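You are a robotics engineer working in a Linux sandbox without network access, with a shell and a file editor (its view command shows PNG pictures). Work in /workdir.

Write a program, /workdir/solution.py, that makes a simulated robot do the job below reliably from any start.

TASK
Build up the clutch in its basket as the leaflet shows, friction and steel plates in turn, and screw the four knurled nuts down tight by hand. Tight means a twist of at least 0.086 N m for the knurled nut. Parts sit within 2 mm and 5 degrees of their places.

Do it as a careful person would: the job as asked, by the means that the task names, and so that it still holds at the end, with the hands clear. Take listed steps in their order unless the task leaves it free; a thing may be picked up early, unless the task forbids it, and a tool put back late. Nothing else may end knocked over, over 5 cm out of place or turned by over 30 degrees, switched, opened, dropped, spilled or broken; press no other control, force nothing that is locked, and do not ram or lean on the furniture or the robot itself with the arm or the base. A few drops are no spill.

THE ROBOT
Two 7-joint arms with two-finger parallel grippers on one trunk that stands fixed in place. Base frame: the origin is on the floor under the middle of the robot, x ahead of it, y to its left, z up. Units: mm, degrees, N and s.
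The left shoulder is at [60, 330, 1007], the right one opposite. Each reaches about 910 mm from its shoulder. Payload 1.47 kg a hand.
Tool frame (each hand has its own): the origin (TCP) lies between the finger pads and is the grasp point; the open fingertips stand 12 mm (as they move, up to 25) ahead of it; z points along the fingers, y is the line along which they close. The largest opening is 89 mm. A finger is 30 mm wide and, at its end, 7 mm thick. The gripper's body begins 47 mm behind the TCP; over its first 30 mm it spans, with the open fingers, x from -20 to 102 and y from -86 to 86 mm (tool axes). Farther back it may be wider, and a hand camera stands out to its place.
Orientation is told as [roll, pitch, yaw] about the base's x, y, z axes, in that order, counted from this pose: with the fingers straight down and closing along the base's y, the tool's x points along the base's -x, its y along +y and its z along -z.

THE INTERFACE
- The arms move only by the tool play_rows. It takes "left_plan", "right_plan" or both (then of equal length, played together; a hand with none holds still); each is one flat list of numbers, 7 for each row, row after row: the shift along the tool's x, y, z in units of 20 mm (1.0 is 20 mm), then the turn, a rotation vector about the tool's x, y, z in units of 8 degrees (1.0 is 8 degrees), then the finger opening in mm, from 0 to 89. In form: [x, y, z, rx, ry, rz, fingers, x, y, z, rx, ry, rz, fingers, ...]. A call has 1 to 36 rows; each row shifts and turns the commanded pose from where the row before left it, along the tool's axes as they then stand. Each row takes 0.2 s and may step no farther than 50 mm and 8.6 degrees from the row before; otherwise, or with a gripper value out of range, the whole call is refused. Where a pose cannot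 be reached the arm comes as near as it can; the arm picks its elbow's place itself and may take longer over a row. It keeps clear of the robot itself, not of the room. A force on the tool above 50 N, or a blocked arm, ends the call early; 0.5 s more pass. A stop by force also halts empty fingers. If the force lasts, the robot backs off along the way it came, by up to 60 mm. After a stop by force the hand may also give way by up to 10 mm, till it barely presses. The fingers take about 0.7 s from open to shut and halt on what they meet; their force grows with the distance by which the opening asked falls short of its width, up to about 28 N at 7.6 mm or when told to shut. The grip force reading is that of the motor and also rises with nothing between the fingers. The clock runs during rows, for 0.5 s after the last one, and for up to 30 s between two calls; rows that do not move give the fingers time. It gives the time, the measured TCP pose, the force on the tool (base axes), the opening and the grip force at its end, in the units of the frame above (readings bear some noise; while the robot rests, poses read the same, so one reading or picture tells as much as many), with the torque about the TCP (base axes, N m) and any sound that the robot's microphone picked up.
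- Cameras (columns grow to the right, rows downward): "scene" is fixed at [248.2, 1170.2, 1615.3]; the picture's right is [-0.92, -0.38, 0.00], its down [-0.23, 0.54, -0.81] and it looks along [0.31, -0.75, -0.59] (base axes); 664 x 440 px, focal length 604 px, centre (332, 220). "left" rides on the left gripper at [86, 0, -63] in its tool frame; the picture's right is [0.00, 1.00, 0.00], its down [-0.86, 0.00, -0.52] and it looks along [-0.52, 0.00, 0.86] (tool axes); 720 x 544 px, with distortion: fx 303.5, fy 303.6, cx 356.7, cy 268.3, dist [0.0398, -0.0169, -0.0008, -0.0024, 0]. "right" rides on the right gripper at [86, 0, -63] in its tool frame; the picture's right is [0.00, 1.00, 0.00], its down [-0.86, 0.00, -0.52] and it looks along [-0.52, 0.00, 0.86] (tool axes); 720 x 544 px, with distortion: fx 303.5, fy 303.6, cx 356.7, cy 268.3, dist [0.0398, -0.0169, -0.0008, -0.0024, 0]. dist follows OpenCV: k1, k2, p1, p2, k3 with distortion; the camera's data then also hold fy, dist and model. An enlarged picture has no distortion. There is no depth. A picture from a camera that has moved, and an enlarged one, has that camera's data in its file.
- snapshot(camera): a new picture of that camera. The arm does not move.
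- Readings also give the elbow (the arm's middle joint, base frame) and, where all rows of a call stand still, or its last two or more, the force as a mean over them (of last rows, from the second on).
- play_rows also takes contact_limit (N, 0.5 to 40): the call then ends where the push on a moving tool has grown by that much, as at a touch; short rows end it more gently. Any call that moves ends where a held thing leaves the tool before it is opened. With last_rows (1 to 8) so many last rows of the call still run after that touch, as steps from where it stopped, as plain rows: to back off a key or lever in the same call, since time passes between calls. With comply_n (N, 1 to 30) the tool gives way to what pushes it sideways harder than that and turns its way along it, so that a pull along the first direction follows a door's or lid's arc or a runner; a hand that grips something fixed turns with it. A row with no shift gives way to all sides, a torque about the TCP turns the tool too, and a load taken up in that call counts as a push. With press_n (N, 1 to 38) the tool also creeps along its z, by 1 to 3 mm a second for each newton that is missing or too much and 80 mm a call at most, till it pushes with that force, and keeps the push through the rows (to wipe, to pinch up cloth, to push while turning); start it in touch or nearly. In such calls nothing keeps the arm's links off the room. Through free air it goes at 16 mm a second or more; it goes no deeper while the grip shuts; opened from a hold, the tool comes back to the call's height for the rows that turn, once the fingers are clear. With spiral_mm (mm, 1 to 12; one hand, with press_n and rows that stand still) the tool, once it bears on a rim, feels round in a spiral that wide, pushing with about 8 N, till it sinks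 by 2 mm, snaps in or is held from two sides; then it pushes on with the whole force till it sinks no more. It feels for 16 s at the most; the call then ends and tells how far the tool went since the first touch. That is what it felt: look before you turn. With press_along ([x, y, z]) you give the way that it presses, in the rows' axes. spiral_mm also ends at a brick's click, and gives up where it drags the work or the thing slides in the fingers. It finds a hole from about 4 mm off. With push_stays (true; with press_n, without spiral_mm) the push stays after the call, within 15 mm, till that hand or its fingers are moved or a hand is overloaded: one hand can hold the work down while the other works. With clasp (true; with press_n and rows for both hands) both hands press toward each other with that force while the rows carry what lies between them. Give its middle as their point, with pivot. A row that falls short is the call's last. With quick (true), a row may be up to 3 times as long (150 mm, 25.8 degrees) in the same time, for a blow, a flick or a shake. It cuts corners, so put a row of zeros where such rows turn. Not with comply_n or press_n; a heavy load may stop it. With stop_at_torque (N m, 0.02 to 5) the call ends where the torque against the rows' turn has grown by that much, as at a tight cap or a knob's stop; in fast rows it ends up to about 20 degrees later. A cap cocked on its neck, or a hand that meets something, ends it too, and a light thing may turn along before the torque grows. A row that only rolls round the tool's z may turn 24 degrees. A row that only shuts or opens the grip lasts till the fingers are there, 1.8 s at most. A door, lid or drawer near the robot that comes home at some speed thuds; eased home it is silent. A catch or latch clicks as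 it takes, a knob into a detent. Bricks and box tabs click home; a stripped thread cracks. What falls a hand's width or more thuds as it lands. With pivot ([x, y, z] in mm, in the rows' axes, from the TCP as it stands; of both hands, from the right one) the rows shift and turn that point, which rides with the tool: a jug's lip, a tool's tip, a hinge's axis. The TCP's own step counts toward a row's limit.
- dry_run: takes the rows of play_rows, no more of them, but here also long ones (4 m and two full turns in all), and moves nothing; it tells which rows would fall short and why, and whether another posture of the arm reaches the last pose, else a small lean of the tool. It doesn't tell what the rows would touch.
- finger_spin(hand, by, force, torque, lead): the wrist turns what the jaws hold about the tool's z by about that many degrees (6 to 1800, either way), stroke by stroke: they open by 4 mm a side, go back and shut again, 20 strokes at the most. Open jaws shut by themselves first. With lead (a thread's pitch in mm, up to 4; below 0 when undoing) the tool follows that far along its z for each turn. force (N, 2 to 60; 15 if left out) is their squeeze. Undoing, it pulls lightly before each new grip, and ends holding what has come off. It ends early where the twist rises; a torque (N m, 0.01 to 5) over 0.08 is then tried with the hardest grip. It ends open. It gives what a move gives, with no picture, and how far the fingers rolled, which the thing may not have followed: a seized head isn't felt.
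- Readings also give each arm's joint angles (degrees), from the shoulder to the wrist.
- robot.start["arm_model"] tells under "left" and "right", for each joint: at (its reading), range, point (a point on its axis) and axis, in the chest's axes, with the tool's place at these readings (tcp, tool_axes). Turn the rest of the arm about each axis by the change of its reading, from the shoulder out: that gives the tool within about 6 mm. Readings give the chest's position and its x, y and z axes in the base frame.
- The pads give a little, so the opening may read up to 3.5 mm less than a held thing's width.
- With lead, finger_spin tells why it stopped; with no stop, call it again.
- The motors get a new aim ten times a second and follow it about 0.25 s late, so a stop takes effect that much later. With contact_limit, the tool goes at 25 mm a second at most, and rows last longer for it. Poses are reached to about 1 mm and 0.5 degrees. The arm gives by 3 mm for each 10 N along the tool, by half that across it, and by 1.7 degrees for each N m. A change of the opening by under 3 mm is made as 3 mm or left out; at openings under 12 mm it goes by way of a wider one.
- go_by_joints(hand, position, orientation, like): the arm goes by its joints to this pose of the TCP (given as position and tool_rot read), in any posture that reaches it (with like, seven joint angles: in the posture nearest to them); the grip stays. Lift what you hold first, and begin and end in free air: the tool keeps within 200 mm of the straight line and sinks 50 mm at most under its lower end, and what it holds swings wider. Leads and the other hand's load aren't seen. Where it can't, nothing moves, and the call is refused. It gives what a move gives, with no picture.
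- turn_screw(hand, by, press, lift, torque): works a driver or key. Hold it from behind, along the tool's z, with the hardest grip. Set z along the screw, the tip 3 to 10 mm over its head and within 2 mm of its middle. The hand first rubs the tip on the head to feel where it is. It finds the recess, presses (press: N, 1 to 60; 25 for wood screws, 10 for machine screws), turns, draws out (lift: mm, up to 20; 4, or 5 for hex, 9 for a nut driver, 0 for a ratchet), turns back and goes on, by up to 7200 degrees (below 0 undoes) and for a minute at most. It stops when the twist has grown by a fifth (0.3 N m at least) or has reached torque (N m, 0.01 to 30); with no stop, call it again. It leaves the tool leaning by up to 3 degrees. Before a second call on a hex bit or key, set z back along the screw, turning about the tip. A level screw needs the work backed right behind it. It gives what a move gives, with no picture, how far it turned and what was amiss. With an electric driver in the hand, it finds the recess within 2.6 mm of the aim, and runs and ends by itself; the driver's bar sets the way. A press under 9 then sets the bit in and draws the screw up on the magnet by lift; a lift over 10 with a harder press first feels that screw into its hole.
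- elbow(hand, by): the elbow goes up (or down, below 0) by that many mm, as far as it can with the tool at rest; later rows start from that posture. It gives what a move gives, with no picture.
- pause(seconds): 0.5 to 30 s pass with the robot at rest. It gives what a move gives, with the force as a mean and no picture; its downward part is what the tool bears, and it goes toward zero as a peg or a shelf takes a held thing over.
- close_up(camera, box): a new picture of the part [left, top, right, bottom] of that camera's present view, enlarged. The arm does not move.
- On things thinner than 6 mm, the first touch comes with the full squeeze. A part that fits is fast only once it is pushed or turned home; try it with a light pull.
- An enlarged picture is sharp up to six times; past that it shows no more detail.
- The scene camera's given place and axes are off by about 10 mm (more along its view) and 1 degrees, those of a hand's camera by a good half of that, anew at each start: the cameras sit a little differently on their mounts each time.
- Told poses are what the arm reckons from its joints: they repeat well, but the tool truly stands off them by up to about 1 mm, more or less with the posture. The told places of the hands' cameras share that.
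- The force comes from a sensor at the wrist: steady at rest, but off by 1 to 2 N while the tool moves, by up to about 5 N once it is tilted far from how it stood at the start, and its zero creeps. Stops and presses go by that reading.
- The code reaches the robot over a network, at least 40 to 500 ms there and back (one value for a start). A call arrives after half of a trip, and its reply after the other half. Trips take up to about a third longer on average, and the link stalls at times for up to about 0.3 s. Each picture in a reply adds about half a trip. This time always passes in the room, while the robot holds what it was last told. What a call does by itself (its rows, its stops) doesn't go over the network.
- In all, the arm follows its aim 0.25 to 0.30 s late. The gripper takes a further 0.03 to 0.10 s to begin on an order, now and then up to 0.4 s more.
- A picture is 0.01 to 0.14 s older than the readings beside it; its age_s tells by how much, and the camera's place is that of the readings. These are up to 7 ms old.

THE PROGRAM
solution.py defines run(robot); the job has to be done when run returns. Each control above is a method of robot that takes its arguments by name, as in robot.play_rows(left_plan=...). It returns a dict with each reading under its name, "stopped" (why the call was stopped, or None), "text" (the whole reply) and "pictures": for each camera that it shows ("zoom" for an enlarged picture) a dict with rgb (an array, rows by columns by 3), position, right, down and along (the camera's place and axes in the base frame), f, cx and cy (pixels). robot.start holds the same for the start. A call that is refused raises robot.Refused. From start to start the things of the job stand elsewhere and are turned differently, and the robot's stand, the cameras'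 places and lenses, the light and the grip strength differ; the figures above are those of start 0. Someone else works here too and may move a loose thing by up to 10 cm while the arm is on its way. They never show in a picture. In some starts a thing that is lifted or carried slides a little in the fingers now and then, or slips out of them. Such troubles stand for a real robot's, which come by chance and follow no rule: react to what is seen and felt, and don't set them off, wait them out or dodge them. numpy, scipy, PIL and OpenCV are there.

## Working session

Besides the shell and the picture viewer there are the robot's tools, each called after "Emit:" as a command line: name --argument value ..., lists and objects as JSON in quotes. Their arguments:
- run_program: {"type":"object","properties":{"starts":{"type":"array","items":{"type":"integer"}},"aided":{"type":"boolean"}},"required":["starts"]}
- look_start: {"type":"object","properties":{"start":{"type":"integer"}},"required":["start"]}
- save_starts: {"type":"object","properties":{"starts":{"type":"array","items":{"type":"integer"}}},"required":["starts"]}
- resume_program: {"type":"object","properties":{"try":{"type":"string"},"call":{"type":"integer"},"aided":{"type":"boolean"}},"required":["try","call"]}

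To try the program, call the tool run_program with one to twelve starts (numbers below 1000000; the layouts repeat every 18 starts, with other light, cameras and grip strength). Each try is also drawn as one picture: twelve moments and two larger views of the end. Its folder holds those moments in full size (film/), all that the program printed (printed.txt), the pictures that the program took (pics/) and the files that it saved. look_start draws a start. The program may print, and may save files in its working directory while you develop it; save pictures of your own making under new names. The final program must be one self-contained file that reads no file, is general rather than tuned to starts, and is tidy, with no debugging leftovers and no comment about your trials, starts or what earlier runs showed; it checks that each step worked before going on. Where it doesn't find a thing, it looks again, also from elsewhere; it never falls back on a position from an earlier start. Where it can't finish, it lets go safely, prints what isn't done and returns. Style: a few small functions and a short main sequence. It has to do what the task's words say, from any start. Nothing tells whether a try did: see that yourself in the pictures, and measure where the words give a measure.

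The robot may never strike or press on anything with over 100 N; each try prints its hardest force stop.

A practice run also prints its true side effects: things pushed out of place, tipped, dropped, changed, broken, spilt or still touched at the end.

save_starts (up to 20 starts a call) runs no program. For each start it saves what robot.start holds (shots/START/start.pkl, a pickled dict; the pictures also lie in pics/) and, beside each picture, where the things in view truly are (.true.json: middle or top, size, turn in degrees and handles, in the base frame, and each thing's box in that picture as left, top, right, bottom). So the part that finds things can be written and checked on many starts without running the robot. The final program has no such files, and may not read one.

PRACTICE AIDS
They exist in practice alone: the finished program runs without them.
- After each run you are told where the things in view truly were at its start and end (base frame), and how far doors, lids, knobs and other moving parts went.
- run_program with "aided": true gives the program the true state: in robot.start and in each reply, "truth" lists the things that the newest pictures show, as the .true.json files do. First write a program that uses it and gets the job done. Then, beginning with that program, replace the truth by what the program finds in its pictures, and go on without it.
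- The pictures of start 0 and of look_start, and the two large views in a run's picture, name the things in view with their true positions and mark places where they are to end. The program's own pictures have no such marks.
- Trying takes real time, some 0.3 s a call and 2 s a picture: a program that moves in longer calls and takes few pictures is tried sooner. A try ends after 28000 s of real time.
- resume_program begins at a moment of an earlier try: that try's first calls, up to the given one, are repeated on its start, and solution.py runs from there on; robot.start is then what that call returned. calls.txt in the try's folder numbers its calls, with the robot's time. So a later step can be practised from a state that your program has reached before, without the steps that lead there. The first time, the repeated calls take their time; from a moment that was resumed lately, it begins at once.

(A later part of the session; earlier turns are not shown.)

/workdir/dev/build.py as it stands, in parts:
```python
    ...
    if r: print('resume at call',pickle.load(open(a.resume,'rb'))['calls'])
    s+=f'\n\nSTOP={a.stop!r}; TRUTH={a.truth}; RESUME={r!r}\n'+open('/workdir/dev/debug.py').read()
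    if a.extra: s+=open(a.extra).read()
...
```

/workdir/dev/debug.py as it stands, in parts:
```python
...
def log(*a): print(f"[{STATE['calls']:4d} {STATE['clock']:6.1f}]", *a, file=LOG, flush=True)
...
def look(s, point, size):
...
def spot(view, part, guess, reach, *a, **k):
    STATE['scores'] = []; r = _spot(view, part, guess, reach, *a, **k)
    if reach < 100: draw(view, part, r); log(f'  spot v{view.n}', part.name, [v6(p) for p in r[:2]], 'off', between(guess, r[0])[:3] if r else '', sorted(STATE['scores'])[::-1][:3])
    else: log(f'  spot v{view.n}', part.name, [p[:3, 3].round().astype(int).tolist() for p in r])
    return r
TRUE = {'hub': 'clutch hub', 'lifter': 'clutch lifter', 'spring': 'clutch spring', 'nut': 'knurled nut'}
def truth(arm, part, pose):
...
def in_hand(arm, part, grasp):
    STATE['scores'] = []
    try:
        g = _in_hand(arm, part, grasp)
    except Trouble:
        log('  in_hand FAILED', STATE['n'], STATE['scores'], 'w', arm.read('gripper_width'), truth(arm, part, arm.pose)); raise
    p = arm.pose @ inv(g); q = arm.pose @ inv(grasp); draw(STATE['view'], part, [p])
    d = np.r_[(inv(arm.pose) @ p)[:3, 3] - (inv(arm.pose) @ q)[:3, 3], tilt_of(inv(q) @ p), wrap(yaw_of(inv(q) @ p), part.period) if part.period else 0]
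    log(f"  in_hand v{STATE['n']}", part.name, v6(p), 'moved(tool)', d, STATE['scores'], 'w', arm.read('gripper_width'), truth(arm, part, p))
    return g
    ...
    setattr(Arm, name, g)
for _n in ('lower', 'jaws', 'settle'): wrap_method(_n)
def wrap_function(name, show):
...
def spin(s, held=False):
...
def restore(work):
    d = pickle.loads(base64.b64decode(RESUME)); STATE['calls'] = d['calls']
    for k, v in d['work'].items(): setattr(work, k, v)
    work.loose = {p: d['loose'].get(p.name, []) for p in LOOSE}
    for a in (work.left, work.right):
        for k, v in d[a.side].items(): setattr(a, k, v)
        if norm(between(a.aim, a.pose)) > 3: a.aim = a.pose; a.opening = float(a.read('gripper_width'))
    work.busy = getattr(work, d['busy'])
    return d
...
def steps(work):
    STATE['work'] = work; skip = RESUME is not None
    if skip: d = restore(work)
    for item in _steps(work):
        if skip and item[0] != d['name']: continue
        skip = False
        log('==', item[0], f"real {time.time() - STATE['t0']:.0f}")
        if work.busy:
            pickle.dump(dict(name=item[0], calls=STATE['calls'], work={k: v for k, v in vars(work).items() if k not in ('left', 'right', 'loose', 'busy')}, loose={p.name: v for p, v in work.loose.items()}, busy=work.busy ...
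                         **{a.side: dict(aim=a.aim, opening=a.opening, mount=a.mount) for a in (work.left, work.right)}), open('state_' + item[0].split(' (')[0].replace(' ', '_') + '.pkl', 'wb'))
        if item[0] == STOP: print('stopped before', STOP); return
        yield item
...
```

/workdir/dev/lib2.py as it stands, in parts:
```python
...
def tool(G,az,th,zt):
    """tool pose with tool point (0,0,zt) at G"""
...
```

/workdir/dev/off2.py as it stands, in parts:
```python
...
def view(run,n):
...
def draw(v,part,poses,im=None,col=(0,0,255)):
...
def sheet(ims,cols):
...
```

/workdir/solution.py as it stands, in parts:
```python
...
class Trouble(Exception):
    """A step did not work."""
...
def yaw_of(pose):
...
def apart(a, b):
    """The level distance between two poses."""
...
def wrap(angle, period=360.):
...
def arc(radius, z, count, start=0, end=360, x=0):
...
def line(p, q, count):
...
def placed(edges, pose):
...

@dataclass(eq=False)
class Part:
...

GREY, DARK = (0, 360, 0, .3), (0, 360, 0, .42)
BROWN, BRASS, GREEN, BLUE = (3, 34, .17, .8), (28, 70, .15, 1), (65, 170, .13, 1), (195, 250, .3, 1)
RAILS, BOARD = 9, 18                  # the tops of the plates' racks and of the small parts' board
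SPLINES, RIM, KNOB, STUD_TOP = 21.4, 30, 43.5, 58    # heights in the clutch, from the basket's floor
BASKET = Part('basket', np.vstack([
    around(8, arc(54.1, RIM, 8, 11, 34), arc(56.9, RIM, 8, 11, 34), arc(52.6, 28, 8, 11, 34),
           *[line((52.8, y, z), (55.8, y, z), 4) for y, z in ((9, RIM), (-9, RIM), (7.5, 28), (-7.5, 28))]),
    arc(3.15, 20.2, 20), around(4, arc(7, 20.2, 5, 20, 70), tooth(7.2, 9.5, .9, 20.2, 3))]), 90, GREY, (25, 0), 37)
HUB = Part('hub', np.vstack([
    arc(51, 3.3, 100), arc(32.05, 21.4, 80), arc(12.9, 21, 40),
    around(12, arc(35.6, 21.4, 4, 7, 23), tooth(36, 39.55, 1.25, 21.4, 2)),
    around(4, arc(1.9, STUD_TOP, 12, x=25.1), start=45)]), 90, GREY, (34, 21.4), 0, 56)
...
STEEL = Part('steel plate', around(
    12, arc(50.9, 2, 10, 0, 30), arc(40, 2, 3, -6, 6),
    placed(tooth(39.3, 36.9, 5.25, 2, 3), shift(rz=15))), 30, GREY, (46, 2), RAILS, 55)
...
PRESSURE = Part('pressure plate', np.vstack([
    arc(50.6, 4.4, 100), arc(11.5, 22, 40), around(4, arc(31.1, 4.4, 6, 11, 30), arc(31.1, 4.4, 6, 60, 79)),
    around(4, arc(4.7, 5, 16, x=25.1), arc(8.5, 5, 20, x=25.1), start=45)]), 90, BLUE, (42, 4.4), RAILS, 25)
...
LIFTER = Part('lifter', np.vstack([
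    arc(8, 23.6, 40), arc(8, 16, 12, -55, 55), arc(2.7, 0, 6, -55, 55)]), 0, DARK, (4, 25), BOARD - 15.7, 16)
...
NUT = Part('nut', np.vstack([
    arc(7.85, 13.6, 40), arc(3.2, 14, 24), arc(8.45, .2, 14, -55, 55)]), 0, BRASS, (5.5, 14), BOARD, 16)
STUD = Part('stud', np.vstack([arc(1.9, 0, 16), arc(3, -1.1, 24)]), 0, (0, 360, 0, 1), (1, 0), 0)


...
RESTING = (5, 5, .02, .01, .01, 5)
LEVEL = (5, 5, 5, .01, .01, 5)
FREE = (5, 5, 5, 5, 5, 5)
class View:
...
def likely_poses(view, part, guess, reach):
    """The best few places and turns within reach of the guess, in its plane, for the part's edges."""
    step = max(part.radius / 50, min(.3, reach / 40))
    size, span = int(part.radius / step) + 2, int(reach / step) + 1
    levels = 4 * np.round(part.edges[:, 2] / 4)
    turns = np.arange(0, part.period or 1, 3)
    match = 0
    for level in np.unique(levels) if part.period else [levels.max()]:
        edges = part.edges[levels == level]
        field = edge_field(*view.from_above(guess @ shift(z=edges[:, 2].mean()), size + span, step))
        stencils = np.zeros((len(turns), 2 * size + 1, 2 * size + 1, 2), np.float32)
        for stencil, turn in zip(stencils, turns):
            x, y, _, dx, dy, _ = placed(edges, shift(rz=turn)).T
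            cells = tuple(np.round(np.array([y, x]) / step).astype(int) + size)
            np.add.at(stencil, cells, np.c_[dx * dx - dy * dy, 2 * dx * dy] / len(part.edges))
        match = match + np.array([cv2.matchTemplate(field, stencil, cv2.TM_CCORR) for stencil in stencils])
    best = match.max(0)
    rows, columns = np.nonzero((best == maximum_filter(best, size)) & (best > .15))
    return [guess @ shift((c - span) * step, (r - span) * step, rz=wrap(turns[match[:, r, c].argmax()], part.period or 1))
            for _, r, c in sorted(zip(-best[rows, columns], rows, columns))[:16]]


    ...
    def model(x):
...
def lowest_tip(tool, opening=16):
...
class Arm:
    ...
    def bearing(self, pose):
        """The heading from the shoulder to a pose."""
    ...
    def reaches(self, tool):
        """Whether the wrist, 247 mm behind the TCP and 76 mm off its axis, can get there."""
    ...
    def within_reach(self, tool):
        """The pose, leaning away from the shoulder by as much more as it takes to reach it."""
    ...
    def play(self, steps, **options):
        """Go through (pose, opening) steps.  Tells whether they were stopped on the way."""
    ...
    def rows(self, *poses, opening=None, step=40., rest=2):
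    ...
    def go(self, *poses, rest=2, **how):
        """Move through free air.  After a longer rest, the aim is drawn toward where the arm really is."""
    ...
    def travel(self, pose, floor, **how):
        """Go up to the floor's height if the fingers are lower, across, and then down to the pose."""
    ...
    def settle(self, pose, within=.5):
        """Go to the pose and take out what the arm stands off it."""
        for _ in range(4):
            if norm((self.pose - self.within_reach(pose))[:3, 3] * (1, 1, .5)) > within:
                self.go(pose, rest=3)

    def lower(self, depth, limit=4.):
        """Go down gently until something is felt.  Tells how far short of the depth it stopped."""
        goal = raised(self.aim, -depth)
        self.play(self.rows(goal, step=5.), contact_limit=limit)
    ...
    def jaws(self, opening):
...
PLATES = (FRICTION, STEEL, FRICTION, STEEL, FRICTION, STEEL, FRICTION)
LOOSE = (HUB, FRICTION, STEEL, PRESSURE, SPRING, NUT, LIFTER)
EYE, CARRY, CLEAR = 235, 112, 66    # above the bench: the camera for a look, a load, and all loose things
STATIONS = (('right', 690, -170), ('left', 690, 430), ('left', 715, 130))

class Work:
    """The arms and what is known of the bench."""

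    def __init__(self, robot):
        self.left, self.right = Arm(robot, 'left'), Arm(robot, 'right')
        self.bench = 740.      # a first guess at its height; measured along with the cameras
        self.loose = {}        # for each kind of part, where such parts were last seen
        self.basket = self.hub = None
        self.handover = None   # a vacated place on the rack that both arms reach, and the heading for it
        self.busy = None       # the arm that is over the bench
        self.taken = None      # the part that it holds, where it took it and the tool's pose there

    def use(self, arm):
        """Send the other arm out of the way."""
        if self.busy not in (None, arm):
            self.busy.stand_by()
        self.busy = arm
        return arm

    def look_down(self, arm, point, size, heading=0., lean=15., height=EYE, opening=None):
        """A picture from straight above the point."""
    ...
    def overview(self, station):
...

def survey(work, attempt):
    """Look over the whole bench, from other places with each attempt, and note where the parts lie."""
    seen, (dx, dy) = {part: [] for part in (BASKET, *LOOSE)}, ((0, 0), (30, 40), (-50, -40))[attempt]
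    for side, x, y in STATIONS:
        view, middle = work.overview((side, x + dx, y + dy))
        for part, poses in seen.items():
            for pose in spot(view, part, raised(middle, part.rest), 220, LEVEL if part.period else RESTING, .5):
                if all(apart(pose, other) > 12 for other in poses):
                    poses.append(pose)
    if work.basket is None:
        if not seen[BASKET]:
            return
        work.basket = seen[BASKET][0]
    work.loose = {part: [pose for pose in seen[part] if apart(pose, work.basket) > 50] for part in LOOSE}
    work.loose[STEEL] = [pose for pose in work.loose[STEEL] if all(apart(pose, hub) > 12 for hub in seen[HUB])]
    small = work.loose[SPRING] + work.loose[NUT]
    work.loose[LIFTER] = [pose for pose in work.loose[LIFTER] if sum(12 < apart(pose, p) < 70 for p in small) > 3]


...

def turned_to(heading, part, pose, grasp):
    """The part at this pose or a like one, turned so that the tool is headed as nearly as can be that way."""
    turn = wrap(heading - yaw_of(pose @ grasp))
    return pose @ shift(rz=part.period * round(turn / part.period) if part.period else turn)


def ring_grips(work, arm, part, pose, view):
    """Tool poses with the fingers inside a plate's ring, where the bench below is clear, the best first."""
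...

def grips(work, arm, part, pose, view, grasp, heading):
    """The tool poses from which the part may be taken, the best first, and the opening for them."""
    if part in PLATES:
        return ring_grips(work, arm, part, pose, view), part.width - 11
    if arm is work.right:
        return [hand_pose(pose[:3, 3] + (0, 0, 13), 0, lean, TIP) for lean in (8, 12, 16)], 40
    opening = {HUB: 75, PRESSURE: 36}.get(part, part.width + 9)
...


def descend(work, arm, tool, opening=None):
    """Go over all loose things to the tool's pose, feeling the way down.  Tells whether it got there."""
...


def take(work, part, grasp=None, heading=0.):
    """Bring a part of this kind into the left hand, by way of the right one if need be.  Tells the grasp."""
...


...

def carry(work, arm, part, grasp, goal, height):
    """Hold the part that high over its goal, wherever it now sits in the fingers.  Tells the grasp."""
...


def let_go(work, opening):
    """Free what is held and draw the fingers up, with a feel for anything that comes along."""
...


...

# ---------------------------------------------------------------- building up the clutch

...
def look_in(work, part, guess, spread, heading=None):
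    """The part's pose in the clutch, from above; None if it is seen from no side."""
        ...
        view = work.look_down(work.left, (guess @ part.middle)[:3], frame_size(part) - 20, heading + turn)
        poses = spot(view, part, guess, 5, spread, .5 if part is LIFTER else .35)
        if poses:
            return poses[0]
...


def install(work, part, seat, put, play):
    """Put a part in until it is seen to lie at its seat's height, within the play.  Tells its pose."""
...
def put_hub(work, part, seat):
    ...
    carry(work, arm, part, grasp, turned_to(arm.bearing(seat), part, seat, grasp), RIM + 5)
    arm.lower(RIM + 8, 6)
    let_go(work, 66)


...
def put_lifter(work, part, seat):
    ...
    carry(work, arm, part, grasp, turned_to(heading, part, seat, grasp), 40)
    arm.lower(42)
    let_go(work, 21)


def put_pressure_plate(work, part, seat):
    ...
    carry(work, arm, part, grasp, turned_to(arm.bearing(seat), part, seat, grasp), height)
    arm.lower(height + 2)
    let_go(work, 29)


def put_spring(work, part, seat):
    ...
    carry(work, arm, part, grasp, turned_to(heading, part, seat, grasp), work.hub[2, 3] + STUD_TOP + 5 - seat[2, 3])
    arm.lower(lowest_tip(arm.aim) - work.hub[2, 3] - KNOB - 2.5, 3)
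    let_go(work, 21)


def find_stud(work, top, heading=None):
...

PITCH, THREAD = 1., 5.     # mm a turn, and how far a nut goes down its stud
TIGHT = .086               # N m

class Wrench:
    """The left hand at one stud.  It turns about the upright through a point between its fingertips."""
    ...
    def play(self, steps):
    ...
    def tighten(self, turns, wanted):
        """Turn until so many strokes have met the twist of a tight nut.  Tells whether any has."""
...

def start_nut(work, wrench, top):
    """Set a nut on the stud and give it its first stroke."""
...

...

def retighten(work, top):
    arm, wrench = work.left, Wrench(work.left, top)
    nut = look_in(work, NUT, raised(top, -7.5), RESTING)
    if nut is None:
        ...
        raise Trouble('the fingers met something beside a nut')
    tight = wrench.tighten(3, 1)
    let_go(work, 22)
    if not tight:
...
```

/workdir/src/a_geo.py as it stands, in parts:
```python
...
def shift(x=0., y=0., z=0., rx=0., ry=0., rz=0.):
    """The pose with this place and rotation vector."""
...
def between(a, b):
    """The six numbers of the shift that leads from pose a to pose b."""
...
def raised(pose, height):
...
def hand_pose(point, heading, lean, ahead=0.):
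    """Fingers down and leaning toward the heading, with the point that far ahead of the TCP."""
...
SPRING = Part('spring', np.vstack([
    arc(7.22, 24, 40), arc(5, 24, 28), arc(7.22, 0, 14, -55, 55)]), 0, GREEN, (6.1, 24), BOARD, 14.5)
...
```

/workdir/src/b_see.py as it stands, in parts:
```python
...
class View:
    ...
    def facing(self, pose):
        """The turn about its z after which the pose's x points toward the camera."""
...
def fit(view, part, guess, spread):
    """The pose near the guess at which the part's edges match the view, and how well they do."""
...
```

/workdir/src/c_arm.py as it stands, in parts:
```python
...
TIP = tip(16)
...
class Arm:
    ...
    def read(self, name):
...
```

```bash
cd /workdir; grep -h 'lower \[42.0\]' runs/0[23]*/log.txt | tail -32 | awk '{printf "%s ", $(NF-20<0?1:0)=="" ? "" : ""; for(i=1;i<=NF;i++) if($i=="->") printf "%s ", $(i+1)}'; echo; grep -h 'lower \[38.0, 6' runs/03*/log.txt runs/029*/log.txt | awk '{for(i=1;i<=NF;i++) if($i=="->") printf "%s ", $(i+1)}'; echo; grep -n 'spot v6[0-9] spring \[\[' runs/031_start37/log.txt | cut -c1-100; python3 dev/sh2.py 3 031_start31/v022 031_start31/v088 031_start31/v098 031_start37/v066 031_start37/v063 031_start32/v024
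```

```text
 2.7  15.9  2.5  2.4  0.2  16.9  2.6  17.1  16.8  15.7  2.6  17.1  15.8  16.7  17.6  2.7  18.1  2.5  17.5  2.3  15.8  17.0  2.3  2.4  16.1 
1.3 1.5 1.6 1.5 26.4 1.7 1.4 1.7 1.9 27.9 1.5 28.7 1.3 30.2 1.8 28.3 1.3 2.1 1.8 2.3 2.1 2.8 2.7 
170:[ 239  400.5]   spot v65 spring [[688, 43, 758], [644, 39, 758], [688, 31, 758], [647, 26, 758]]
186:[ 244  418.8]   spot v67 spring [[686, 46, 758], [682, 86, 758], [678, 126, 758], [642, 42, 758]
```

View /workdir/dev/show.png

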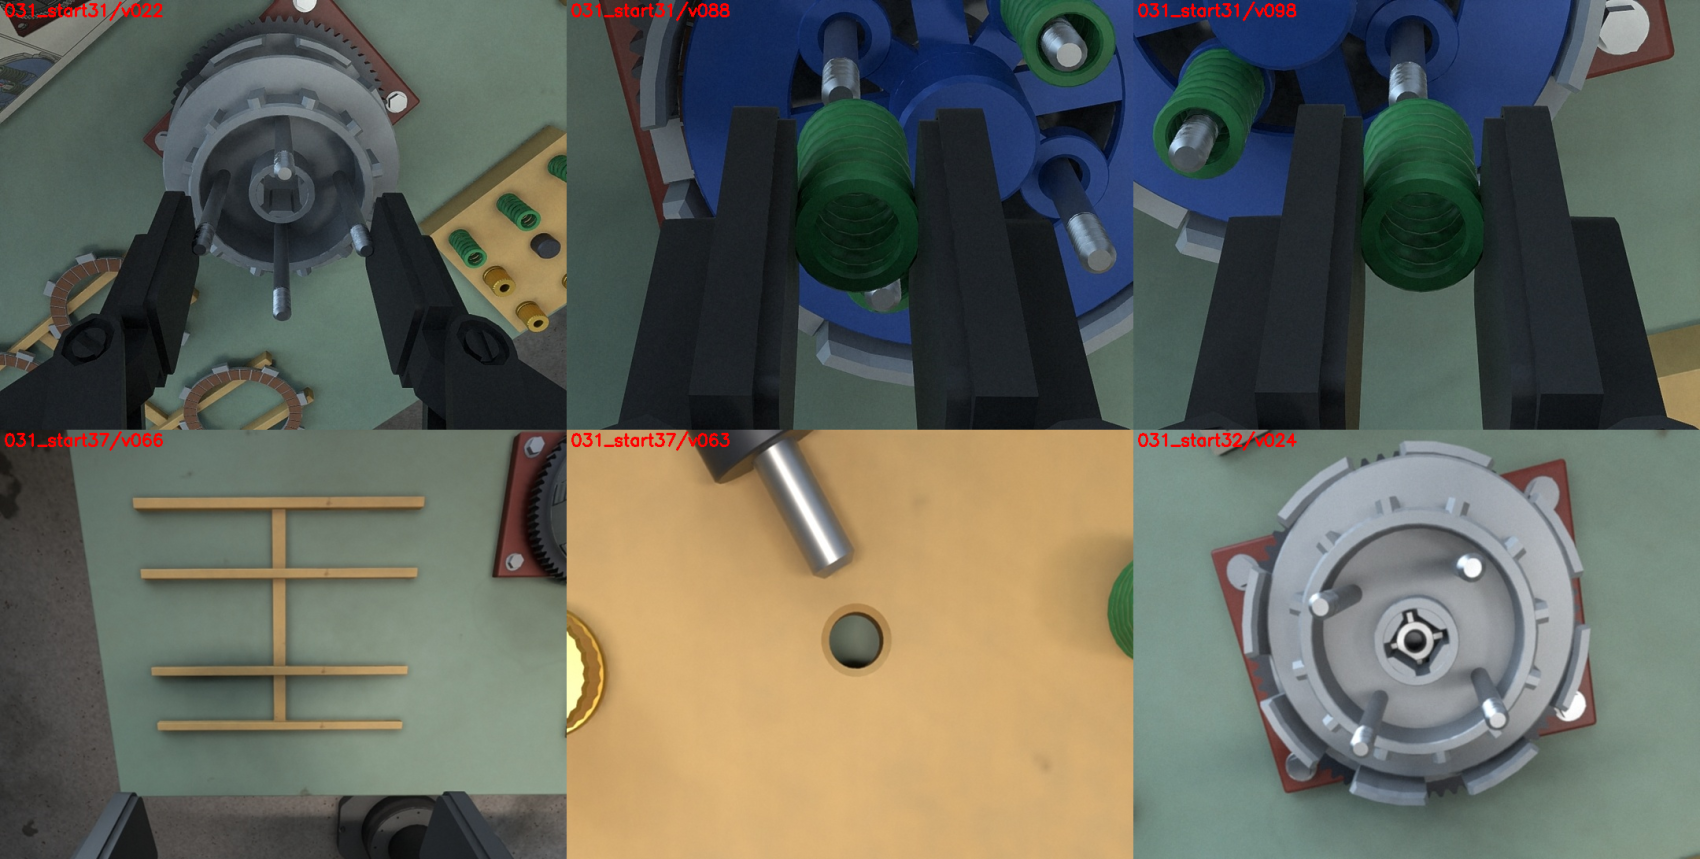

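```bash
cd /workdir; cat > dev/o7.py <<'EOF'
exec(open('/workdir/dev/off2.py').read())
def gain(v,level):
    g=np.clip(level/v.rgb.mean(),1,5); v.image=cv2.GaussianBlur(16*np.sqrt(v.rgb.astype(np.float32)*np.float32(g)),(0,0),.8); return g
for run in sorted(glob.glob('/workdir/runs/031*'))+sorted(glob.glob('/workdir/runs/029*'))[1:9]:
    r=run.split('/')[-1]; L=open(run+'/log.txt').read()
    for part,name,G in ((SPRING,'spring',hand_pose((0,0,15),0,16,TIP)),):
        ns=[int(n) for n in re.findall(r'in_hand v(\d+) '+name,L)]
        if r=='031_start31': ns+=[88,98]
        out=[]
        for level in (1,120,180):
            res=[]
            for n in ns:
                v=view(r,n); g=gain(v,level); guess=v.tool@inv(G)
                p,s=max([fit(v,part,raised(guess,up),(.1,2,3,.5,1,.01)) for up in (0,2,-2)],key=lambda t:t[1])
                res.append((s,between(guess,p)[2],g))
            if res: res=np.array(res); out.append(f'g{res[:,2].mean():.1f} s {res[:,0].min():.2f}/{res[:,0].mean():.2f} dz {res[:,1].mean():.1f}±{res[:,1].std():.1f}')
        print(r,' | '.join(out))
EOF
python3 dev/o7.py
```

```text
031_start28 g1.0 s 0.48/0.60 dz 0.5±0.4 | g1.7 s 0.53/0.65 dz 0.5±0.4 | g2.6 s 0.52/0.66 dz 0.4±0.4
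031_start29 g1.0 s 0.49/0.60 dz 0.5±0.4 | g2.4 s 0.57/0.69 dz 0.5±0.4 | g3.5 s 0.58/0.70 dz 0.5±0.4
031_start30 g1.0 s 0.59/0.68 dz 0.6±0.3 | g1.6 s 0.62/0.71 dz 0.6±0.3 | g2.4 s 0.62/0.71 dz 0.6±0.3
031_start31 g1.0 s 0.48/0.60 dz 0.8±0.6 | g2.2 s 0.42/0.62 dz 0.7±0.6 | g3.3 s 0.42/0.64 dz 0.5±0.9
031_start32 
031_start33 g1.0 s 0.46/0.55 dz 0.8±0.3 | g1.9 s 0.54/0.60 dz 0.7±0.3 | g2.8 s 0.54/0.62 dz 0.7±0.3
031_start34 g1.0 s 0.55/0.69 dz 0.2±0.9 | g1.7 s 0.58/0.73 dz 0.2±0.8 | g2.6 s 0.59/0.73 dz 0.2±0.8
031_start35 g1.0 s 0.58/0.64 dz 0.3±0.5 | g2.1 s 0.62/0.69 dz 0.2±0.5 | g3.2 s 0.64/0.71 dz 0.2±0.5
031_start36 g1.0 s 0.49/0.60 dz 0.2±0.4 | g1.8 s 0.57/0.66 dz 0.2±0.4 | g2.7 s 0.56/0.68 dz 0.3±0.5
031_start37 
031_start38 g1.0 s 0.49/0.66 dz 0.2±0.8 | g1.8 s 0.54/0.71 dz 0.2±0.8 | g2.6 s 0.57/0.73 dz 0.2±0.8
031_start39 g1.0 s 0.54/0.56 dz 0.6±0.0 | g1.5 s 0.57/0.59 dz 0.6±0.0 | g2.3 s 0.59/0.60 dz 0.6±0.0
029_start13 g1.0 s 0.57/0.62 dz -1.6±0.9 | g1.7 s 0.59/0.63 dz -1.5±0.8 | g2.5 s 0.54/0.63 dz -1.5±0.8
029_start14 g1.0 s 0.48/0.58 dz 0.7±0.3 | g1.7 s 0.50/0.62 dz 0.7±0.3 | g2.5 s 0.50/0.63 dz 0.7±0.3
029_start15 g1.0 s 0.61/0.69 dz 0.1±1.1 | g1.7 s 0.66/0.72 dz 0.1±1.1 | g2.5 s 0.68/0.74 dz 0.0±1.1
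029_start17 g1.0 s 0.58/0.64 dz -0.0±0.5 | g2.0 s 0.65/0.69 dz -0.0±0.5 | g3.0 s 0.66/0.71 dz -0.0±0.5
029_start18 g1.0 s 0.60/0.63 dz 0.0±0.5 | g2.5 s 0.59/0.69 dz 0.0±0.5 | g3.7 s 0.67/0.73 dz -0.0±0.6
029_start19 g1.0 s 0.62/0.68 dz -0.3±0.7 | g2.2 s 0.70/0.75 dz -0.3±0.7 | g3.3 s 0.67/0.77 dz -0.4±0.8
029_start20 g1.0 s 0.65/0.70 dz 0.8±0.5 | g1.8 s 0.68/0.74 dz 0.8±0.5 | g2.8 s 0.70/0.77 dz 0.8±0.5
029_start21 
```

```bash
cd /workdir; cat > dev/o8.py <<'EOF'
exec(open('/workdir/dev/off2.py').read())
ims=[]
for n,pose,tool in ((88,shift(634.71,86.69,757.82),hand_pose((628.2,87.6,797.),-11.6,16)),(98,shift(634.76,46.54,757.82),hand_pose((628.5,47.9,796.7),-14.9,16))):
    v=view('031_start31',n); G=inv(pose)@tool
    for G in (G,hand_pose((0,0,15),0,16,TIP)):
        guess=v.tool@inv(G); print(n,inv(G)[:3,3])
        fits=[fit(v,SPRING,raised(guess,up),(.1,2,3,.5,1,.01)) for up in (0,2,-2)]
        print([(round(s,2),(inv(v.tool)@p)[:3,3]) for p,s in fits])
        ims.append(draw(v,SPRING,[guess@v.facing(guess)],draw(v,SPRING,[p@v.facing(p) for p,s in [max(fits,key=lambda t:t[1])]],col=(0,255,255))))
sheet(ims,2)
EOF
python3 dev/o8.py
```

```text
88 [-4.49 -0.42 39.47]
[(np.float32(0.23), array([-4.78, -0.83, 40.49])), (np.float32(0.26), array([-3.89, -0.65, 37.43])), (np.float32(0.28), array([-4.92, -0.28, 41.  ]))]
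88 [-4.13 -0.   38.81]
[(np.float32(0.67), array([-4.22,  0.89, 39.12])), (np.float32(0.25), array([-3.61, -0.1 , 37.  ])), (np.float32(0.29), array([-4.69, -0.3 , 40.77]))]
98 [-4.57 -0.3  39.14]
[(np.float32(0.26), array([-4.58, -0.57, 39.19])), (np.float32(0.27), array([-3.91, -0.59, 36.82])), (np.float32(0.28), array([-4.94, -0.07, 40.42]))]
98 [-4.13 -0.   38.81]
[(np.float32(0.61), array([-4.04,  1.18, 38.37])), (np.float32(0.3), array([-3.46, -0.38, 36.44])), (np.float32(0.3), array([-4.49,  0.28, 40.11]))]
```

View /workdir/dev/show.png

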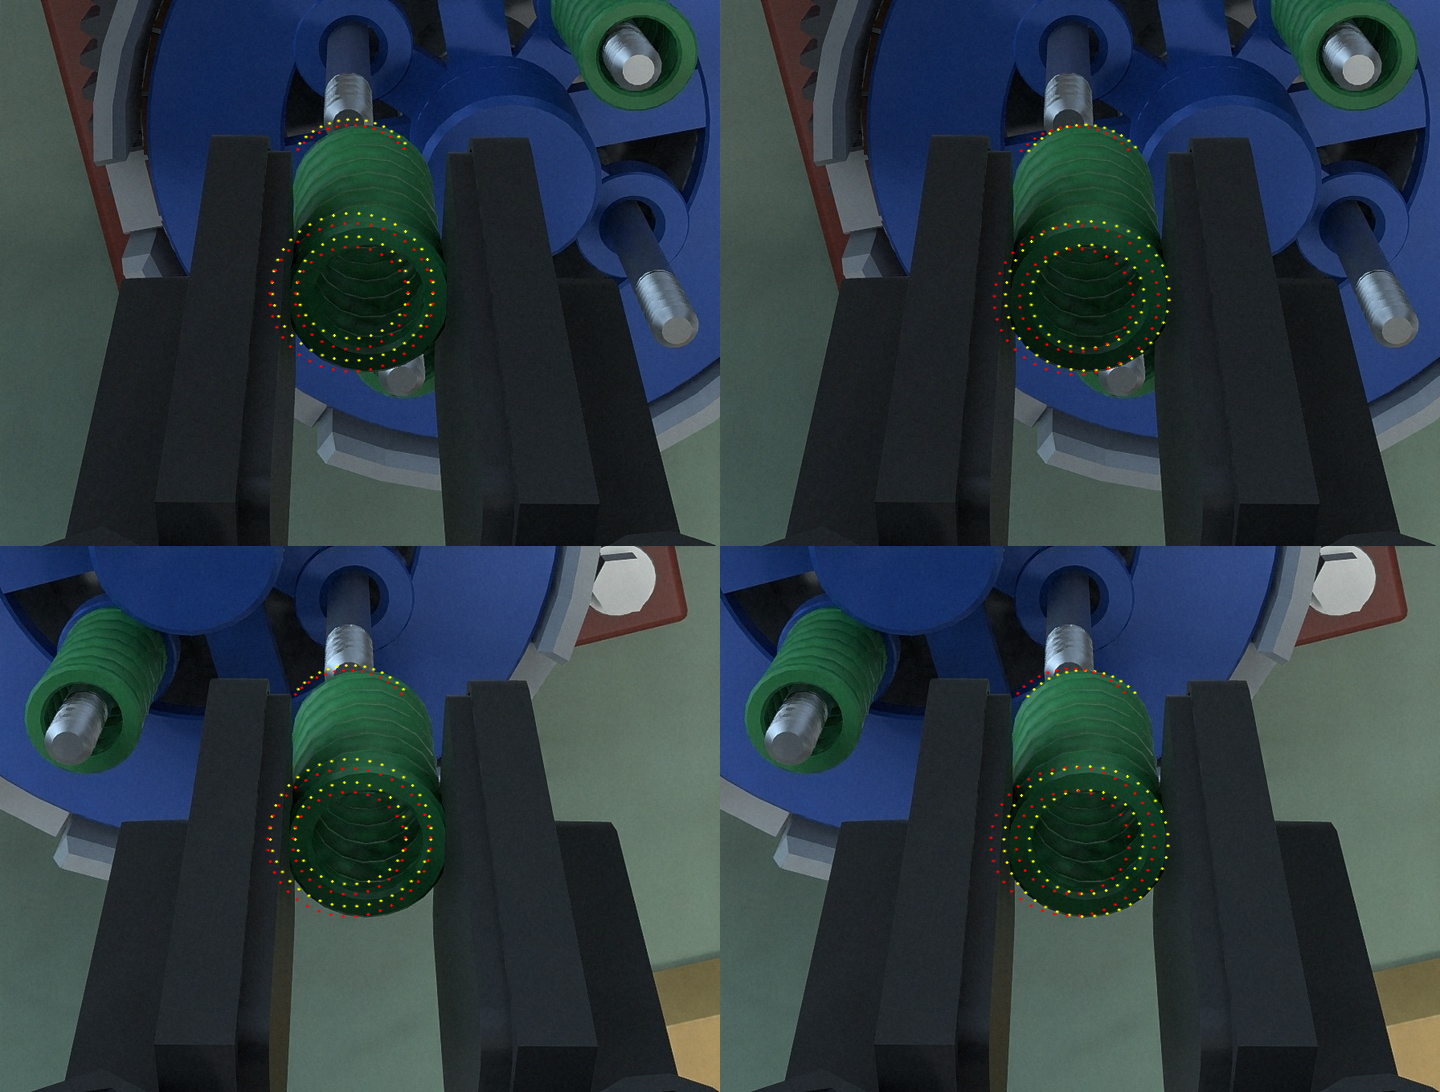

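```bash
cd /workdir; cat > dev/ed.py <<'EOF'
def sub(f, a, b):
    s=open(f'/workdir/src/{f}.py').read(); assert s.count(a)==1,(f,s.count(a),a); open(f'/workdir/src/{f}.py','w').write(s.replace(a,b))
def cut(f, start, end, new):
    """replace from start (inclusive) up to end (exclusive)"""
    s=open(f'/workdir/src/{f}.py').read(); i=s.index(start); j=s.index(end,i+1) if end else len(s)
    open(f'/workdir/src/{f}.py','w').write(s[:i]+new+s[j:])
EOF
python3 - <<'EOF'
exec(open('/workdir/dev/ed.py').read())
sub('a_geo', '''@dataclass(eq=False)''', '''def drum(radius, start, end, height):
    """A cylinder that lies along x with its axis at that height, as seen from above."""
    return np.vstack([line((start, y, height), (end, y, height), int(end - start)) for y in (radius, -radius)]
                     + [placed(arc(radius, x, int(2 * radius), 110, 250), shift(z=height, ry=90)) for x in (start, end)])


@dataclass(eq=False)''')
sub('a_geo', '''STUD = Part('stud', np.vstack([arc(1.9, 0, 16), arc(3, -1.1, 24)]), 0, (0, 360, 0, 1), (1, 0), 0)
''', '''STUD = Part('stud', np.vstack([arc(1.9, 0, 16), arc(3, -1.1, 24)]), 0, ANY, (1, 0), 0)
HOLE = Part("lifter's hole", np.vstack([arc(4.8, 0, 30), arc(3.7, -1.1, 24)]), 0, ANY, (7, 0), BOARD)
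# A fallen part has its x toward its top, and its origin under the stretch by which it is gripped.
FALLEN = {
    LIFTER: Part('fallen lifter', np.vstack([drum(8, -4.5, 4.5, 8), drum(2.7, -20.5, -4.5, 8)]),
                 360, DARK, (3, 15), BOARD, 16),
    SPRING: Part('fallen spring', drum(7.2, -12, 12, 7.2), 180, GREEN, (4, 13), BOARD, 14.5),
    NUT: Part('fallen nut', np.vstack([drum(8.45, -7, -5, 8.3), drum(7.9, -5, 7, 8.3)]), 360, BRASS, (4, 15), BOARD, 16)}
''')
sub('a_geo', "GREY, DARK = (0, 360, 0, .3), (0, 360, 0, .42)", "ANY, GREY, DARK = (0, 360, 0, 1), (0, 360, 0, .3), (0, 360, 0, .42)")
sub('b_see', "step = max(part.radius / 50, min(.3, reach / 40))", "step = max(part.radius / 50, reach / 300 if part.period else min(.3, reach / 40))")
cut('d_job', "class Work:", "    def use(", '''class Work:
    """The arms and what is known of the bench."""

    def __init__(self, robot):
        self.left, self.right = Arm(robot, 'left'), Arm(robot, 'right')
        self.bench = 740.      # a first guess at its height; measured along with the cameras
        self.basket = self.hub = None
        self.loose = {}        # for each kind of part, where such parts were last seen
        self.vacated = {}      # for each kind, where the left hand first took one, and its heading there
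        self.busy = None       # the arm that is over the bench
        self.taken = None      # the part that it holds, and the tool's pose for putting it back

''')
cut('d_job', "def survey(", "def turned_to(", '''def survey(work, attempt, missed=None):
    """Look over the whole bench, from other places with each attempt, and note where the parts lie."""
    seen = {part: [] for part in (BASKET, *LOOSE, FALLEN.get(missed, HUB))}
    for side, x, y in STATIONS:
        dx, dy = ((0, 0), (30, 40), (-50, -40))[attempt % 3]
        view, middle = work.overview((side, x + dx, y + dy))
        for part, poses in seen.items():
            spread = LEVEL if part.radius > 30 else RESTING
            for pose in spot(view, part, raised(middle, part.rest), 220, spread, .5):
                if all(apart(pose, other) > 12 for other in poses):
                    poses.append(pose)
    baskets = seen.pop(BASKET)
    if work.basket is None:
        if not baskets:
            return
        work.basket = baskets[0]
    work.loose = {part: [pose for pose in poses if apart(pose, work.basket) > 50] for part, poses in seen.items()}
    work.loose[STEEL] = [pose for pose in work.loose[STEEL] if all(apart(pose, hub) > 12 for hub in seen[HUB])]
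    small = work.loose[SPRING] + work.loose[NUT]
    work.loose[LIFTER] = [pose for pose in work.loose[LIFTER] if sum(12 < apart(pose, p) < 70 for p in small) > 3]


def frame_size(part):
    return 170 if part.radius > 30 else 60


def look_for(work, part):
    """Look closely at the noted places until one has the part.  Tells its pose and the view; else None."""
    places = work.loose.get(part, [])
    places.sort(key=lambda pose: (apart(pose, work.basket) > 50, norm(pose[:3, 3] - work.left.shoulder)))
    while places:
        guess = places.pop(0)
        far = not work.left.reaches(hand_pose(guess[:3, 3], work.left.bearing(guess), 8, TIP))
        arm = work.right if far and guess[1, 3] < 0 and part.radius > 30 else work.left
        view = work.look_down(arm, guess[:3, 3], frame_size(part), opening=min(44, part.width + 8))
        if part.radius > 30:
            poses = spot(view, part, guess, 15) or spot(view, part, guess, 15, FREE)
        else:
            poses = spot(view, part, guess, 15, RESTING, heights={0, work.bench - guess[2, 3]})
        if poses:
            return poses[0], view
    return None


def find(work, part):
    """A loose part's pose and the view of it.  One that has fallen over is first stood up."""
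    for attempt in range(5):
        sight = look_for(work, part)
        if sight:
            return sight
        fallen = look_for(work, FALLEN.get(part))
        if fallen:
            stand_up(work, part, fallen[0])
        else:
            survey(work, attempt, part)
    raise Trouble(f'no {part.name} was found')


# ---------------------------------------------------------------- taking and carrying
# A grasp is the tool's pose in the frame of the part that it holds.  The ring plates are held
# from within by spreading the fingers, so that they stay level when let go; all else is pinched.

def free_opening(part):
    return part.width + (-6 if part in PLATES else 6)


''')
cut('d_job', "def grips(", "def descend(", '''def roomiest(work, pose, tools):
    """The tool poses for a small part, first those that keep the fingers clear of its neighbours."""
    view, level = work.left.look(pose[:3, 3], 130), shift(*pose[:2, 3], work.bench + BOARD)
    others = [other @ part.middle for part in (SPRING, NUT) for other in spot(view, part, level, 55, RESTING)
              if apart(other, pose) > 8]

    def room(tool):
        return min([12] + [norm(np.maximum(abs(inv(tool) @ other)[:2] - (15, 25.5), 0)) for other in others])

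    return sorted(tools, key=lambda tool: -round(room(tool)))


def grips(work, part, pose, view, grasp, heading):
    """The tool poses from which the part may be taken, the best first, and the opening for them."""
    arm = work.busy
    if part in PLATES:
        return ring_grips(work, arm, part, pose, view), part.width - 11
    if arm is work.right:
        return [hand_pose(pose[:3, 3] + (0, 0, 13), 0, lean, TIP) for lean in (8, 12, 16)], 40
    if part.period:
        return [turned_to(arm.bearing(pose), part, pose, grasp) @ grasp], 75 if part is HUB else 36
    headings = heading + np.array(sorted(range(-90, 91, 10), key=abs))
    return roomiest(work, pose, [turned_to(h, part, pose, grasp) @ grasp for h in headings]), part.width + 9


''')
cut('d_job', "def take(", "def carry(", '''def pick(work, part, pose, tools, opening):
    """Grip the part from the first of these tool poses that is in reach, and lift it.  Tells the grasp."""
    arm = work.busy
    tool = next(filter(arm.reaches, tools), None)
    if tool is None:
        raise Trouble(f'the {part.name} lies out of reach')
    if arm is work.left:
        work.vacated.setdefault(part, (shift(*pose[:3, 3]), yaw_of(tool)))
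    if not descend(work, arm, tool, opening):
        raise Trouble(f'the fingers met something above the {part.name}')
    work.taken = part, tool
    if part in PLATES:
        arm.jaws(part.width + 8)
    elif abs(arm.jaws(0) - part.width) > 4:
        raise Trouble(f'the fingers did not close on the {part.name}')
    grasp = inv(pose) @ arm.pose
    arm.go(raised(arm.aim, 20), step=8., rest=0)
    arm.go(raised(arm.aim, work.bench + CARRY - 20 - pose[2, 3]), step=25., rest=0)
    return grasp


def take(work, part, grasp=None, heading=0.):
    """Bring a part of this kind into the left hand, by way of the right one if need be.  Tells the grasp."""
    for _ in range(3):
        pose, view = find(work, part)
        held = pick(work, part, pose, *grips(work, part, pose, view, grasp, heading))
        if work.busy is work.left:
            return held
        hand_over(work, part, held)
    raise Trouble(f'the {part.name} does not come within reach of the left hand')


def in_hand(arm, part, grasp):
    """The grasp as the camera sees it now."""
    guess = arm.pose @ inv(grasp)
    if part in PLATES or abs(arm.read('gripper_width') - part.width) < 4:
        view = arm.look(guess @ part.middle, 150 if part.period else 50)
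        if part.period:
            starts, spread = [guess] + likely_poses(view, part, guess, 12)[:1], FREE
        else:
            starts, spread = [arm.pose @ shift(y=y) @ inv(grasp) for y in (0, 1.2, -1.2)], (.1, 2, 3, .5, 1, .01)
        fits = [fit(view, part, raised(start, up), spread) for start in starts for up in (0, 2, -2)]
        pose, score = max(fits, key=lambda result: result[1])
        if score > .35:
            aside = between(arm.pose, pose)[1]    # fingers let a thing go midway between them
            return inv(pose) @ arm.pose @ shift(y=aside)
    raise Trouble(f'the {part.name} is no longer held as it was taken')


''')
cut('d_job', "def let_go(", "# ---------------------------------------------------------------- building", '''def feed(arm, depth, limit=4.):
    """Lower what is held by about the depth.  Where it catches on the way, try a little to each side."""
    goal = raised(arm.aim, -depth)
    short = arm.lower(depth, limit)
    for x, y in ((0, 0), (.9, 0), (-.9, 0), (0, .9), (0, -.9), (1, 1), (-1, -1), (1, -1), (-1, 1)):
        if short > 5:
            arm.settle(shift(x, y, short + 1.5) @ goal, .4)
            short = arm.lower(arm.aim[2, 3] - goal[2, 3], limit)
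    if short > 5:
        raise Trouble('the part does not go in')


def let_go(work, opening):
    """Free what is held and draw the fingers up, with a feel for anything that comes along."""
    arm = work.busy
    arm.jaws(opening)
    work.taken = None
    if arm.play(arm.rows(raised(arm.aim, 12), step=4., rest=0), contact_limit=8):
        raise Trouble('the fingers caught on something')


def hand_over(work, part, grasp):
    """Lay what the right hand holds on a vacated place of the rack, for the left hand."""
    if STEEL not in work.vacated:
        raise Trouble(f'there is no place to hand the {part.name} over')
    arm, (place, heading) = work.right, work.vacated[STEEL]
    goal = place @ shift(rz=wrap(heading - yaw_of(grasp)))
    carry(work, arm, part, grasp, goal, 20)
    arm.lower(17.5 if part in PLATES else 20, 3)
    let_go(work, 36 if part in PLATES else free_opening(part))
    work.loose[part].append(goal)


def put_back(work):
    """Lay down whatever the hand may still hold at the place where it was taken."""
    if work.taken:
        (part, tool), arm = work.taken, work.busy
        if tool is not None and (part in PLATES or arm.read('gripper_width') > 4):
            descend(work, arm, tool)
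        let_go(work, free_opening(part))


def lay_out(work, model, pose):
    """Move a fallen part to the hub's vacated place, with its top to the left.  Tells its new pose."""
    arm, (place, _) = work.left, work.vacated[HUB]
    tools = [arm.within_reach(pose @ hand_pose((x, 0, 0), turn, 0, TIP)) for x in (0, -10, 10) for turn in (0, 180)]
    tools = [raised(tool, pose[2, 3] + 1.5 - lowest_tip(tool, 24)) for tool in tools]
    grasp = pick(work, model, pose, roomiest(work, pose, tools), model.width + 8)
    arm.go(hand_pose(place[:3, 3] + (0, 0, CARRY), 0, 0, TIP), rest=0)
    descend(work, arm, place @ shift(z=.5, rz=75) @ grasp)
    let_go(work, free_opening(model))
    work.loose[model] = [place @ shift(rz=75)]
    sight = look_for(work, model)
    if sight is None:
        raise Trouble(f'the {model.name} has rolled away')
    return turned_to(75, model, sight[0], np.eye(4))


def stand_up(work, part, pose):
    """Take a fallen part by its upper stretch and swing the hand until it stands: the lifter in its hole."""
    arm, model, (place, _) = work.left, FALLEN[part], work.vacated[HUB]
    tilt, depth, corner = 20, -2, -4    # released at this tilt, it rocks upright; the pads end at the corner
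    if part is LIFTER:
        hole = look_in(work, HOLE, raised(work.vacated[LIFTER][0], BOARD - LIFTER.rest), RESTING)
        if hole is None:
            raise Trouble("the lifter's hole was not found")
        place, tilt, depth = shift(*hole[:3, 3]), 5, 6
    pose = lay_out(work, model, pose)
    grasp = pick(work, model, pose, [pose @ hand_pose((corner + 15, 0, 3.6), 0, -10, TIP)], part.width + 8)
    grasp = inv(shift(model.edges[:, 0].min(), 0, part.width / 2, ry=90)) @ grasp @ shift(y=inv(grasp)[1, 3])
    tool = place @ shift(z=-depth, rz=arm.bearing(place)) @ shift(ry=tilt) @ grasp
    arm.travel(raised(tool, 50), work.bench + CARRY, rest=3)
    arm.settle(raised(tool, 50), 1)
    feed(arm, 50, 3)
    let_go(work, free_opening(part))
    work.loose[part].append(shift(*place[:2, 3], work.bench + part.rest))


''')
sub('d_job', "        poses = spot(view, part, guess, 5, spread, .5 if part is LIFTER else .35)\n",
'''        heights = (0, 12, 24, 36) if turn and part in (HUB, PRESSURE) else (0,)    # it may be stuck on the way
        poses = spot(view, part, guess, 5, spread, .5 if part is LIFTER else .35, heights)
''')
sub('d_job', '''    for _ in range(4):
        try:
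            put(work, part, seat)
        except Trouble as trouble:
            print(f'Trying again: {trouble}.')
            put_back(work)
''', '''    for attempt in range(5):
        try:
            put(work, part, seat)
        except Trouble as trouble:
            print(f'Trying again: {trouble}.')
            put_back(work)
            survey(work, attempt, part)
''')
sub('d_job', "    arm.lower(RIM + 8, 6)\n", "    feed(arm, RIM + 8, 6)\n")
sub('d_job', "    arm.lower(42)\n", "    feed(arm, 42)\n")
sub('d_job', "    arm.lower(height + 2)\n", "    feed(arm, height)\n")
sub('d_job', "    arm.lower(lowest_tip(arm.aim) - work.hub[2, 3] - KNOB - 2.5, 3)\n", "    feed(arm, lowest_tip(arm.aim) - work.hub[2, 3] - KNOB - 2.5, 3)\n")
cut('d_job', "def start_nut(", "def retighten(", '''def put_nut(work, part, seat):
    """Set a nut on its stud and screw it down."""
    arm, top = work.left, raised(seat, SUNK)
    wrench = Wrench(arm, top)
    grasp = take(work, part, hand_pose((0, 0, 6.5), 0, wrench.lean, TIP), wrench.headings[0])
    carry(work, arm, part, grasp, turned_to(wrench.headings[0], part, top, grasp), 4)
    if arm.lower(11, 3) < 1:
        raise Trouble('the nut did not meet its stud')
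    work.taken = part, None
    wrench.point = (arm.aim @ shift(z=TIP))[:3, 3]
    wrench.lowest = wrench.point[2] - THREAD - .5
    wrench.spin(held=True)
    wrench.point[:2] = top[:2, 3]
    for _ in range(int((THREAD / PITCH - .8) * 360 / wrench.sweep)):
        wrench.spin()
    wrench.tighten(3, 3)
    let_go(work, 22)


def fit_nut(work, top):
    install(work, NUT, raised(find_stud(work, top), -SUNK), put_nut, 12)


''')
sub('d_job', "raised(top, -7.5), RESTING)", "raised(top, -SUNK), RESTING)")
sub('d_job', "PITCH, THREAD = 1., 5.     # mm a turn, and how far a nut goes down its stud\n",
 "PITCH, THREAD = 1., 5.     # mm a turn, and how far a nut is screwed down\nSUNK = 7.5                 # how far a tight nut's underside lies below the stud's top\n")
sub('d_job', "    tight = wrench.tighten(3, 1)\n", "    tight = wrench.tighten(6, 1)\n")
EOF
python3 - <<'EOF'
s=open('/workdir/dev/debug.py').read()
s=s.replace("    work.loose = {p: d['loose'].get(p.name, []) for p in LOOSE}\n","    work.loose = {p: d['loose'].get(p.name, []) for p in LOOSE}\n    work.vacated = {p: d['vacated'][p.name] for p in LOOSE if p.name in d.get('vacated', {})}\n")
s=s.replace("('left', 'right', 'loose', 'busy')}, loose=","('left', 'right', 'loose', 'busy', 'vacated', 'taken')}, vacated={p.name: v for p, v in work.vacated.items()}, loose=")
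s=s.replace("if reach < 100: draw","if reach == 55: log(f'  near v{view.n}', part.name, [p[:2, 3].round().astype(int).tolist() for p in r][:6])\n    elif reach < 100: draw")
s=s.replace("    else: log(f'  spot v{view.n}'","    elif r: log(f'  spot v{view.n}'")
s=s.replace("for _n in ('lower', 'jaws', 'settle')","for _n in ('lower', 'jaws')")
s=s.replace("STATE['scores'], 'w', arm.read('gripper_width'), truth(arm, part, p))","max(STATE['scores']), 'w', arm.read('gripper_width'), truth(arm, part, p))")
open('/workdir/dev/debug.py','w').write(s)
EOF
cat > dev/x5.py <<'EOF'
# test: topple parts, then let the program stand them up
_steps5 = steps
def show(name):
    r = STATE['robot'].snapshot(camera='scene'); c = STATE['robot'].close_up(camera='scene', box=[230, 100, 530, 320])
    cv2.imwrite(name + '.jpg', c['pictures']['zoom']['rgb'][:, :, ::-1])
def truths(work, part):
    t = STATE['robot'].snapshot(camera='left').get('truth', [])
    log('  TRUTH', [(x['centre'], x['yaw'], x['tilt']) for x in t if x['name'] == TRUE[part.name]])
def topple(work, part, x, y, heading):
    arm = work.left
    g = take(work, part, hand_pose((0, 0, {LIFTER: 21, SPRING: 15, NUT: 7}[part]), 0, 0, TIP), 0)
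    tool = hand_pose((x, y, work.bench + 18), heading, 60, TIP)
    arm.travel(raised(tool, 40), work.bench + CARRY, rest=3); arm.lower(40, 2)
    show(f'topple_{part.name}')
    let_go(work, 24)
    work.loose[part] = []
    work.look_down(arm, (x, y, work.bench), 100); truths(work, part)
_feed = feed
def feed(arm, depth, *a):
    _feed(arm, depth, *a)
    if depth == 50: show(f'stand_{STATE["n"]}'); log('   J', arm.read('joint angles'))
def test(work, part, *where):
    topple(work, part, *where)
    survey(work, 0, part)
    for _ in range(2):
        try:
            fallen = look_for(work, FALLEN[part])
            if not fallen: log('NOT FOUND'); return
            stand_up(work, part, fallen[0])
            work.loose[part] = work.loose[part][-1:]
            log('RESULT', part.name, bool(look_for(work, part))); truths(work, part)
            break
        except Trouble: put_back(work); survey(work, 1, part)
    if part is SPRING:
        work.loose[part] = [shift(*work.vacated[HUB][0][:2, 3], work.bench + 18)]
        g = take(work, part, hand_pose((0, 0, 15), 0, 16, TIP), 0)
        descend(work, work.left, work.vacated[SPRING][0] @ shift(rz=-yaw_of(g)) @ g); let_go(work, 21)
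    survey(work, 0)
def steps(work):
    for item in _steps5(work):
        yield item
        if item[0] == 'the hub': break
    k = int(abs(work.hub[0, 3]) * 10) % 3
    yield 'lifter', test, (LIFTER, 600, 260, (-40, 0, 30)[k])
    yield 'spring', test, (SPRING, 640, 240, (0, 30, -40)[k])
    yield 'nut', test, (NUT, 610, 250, (30, -40, 0)[k])
EOF
python3 dev/build.py --truth --extra dev/x5.py; python3 -m pyflakes solution.py 2>/dev/null | head
```

```text
(no output)
```

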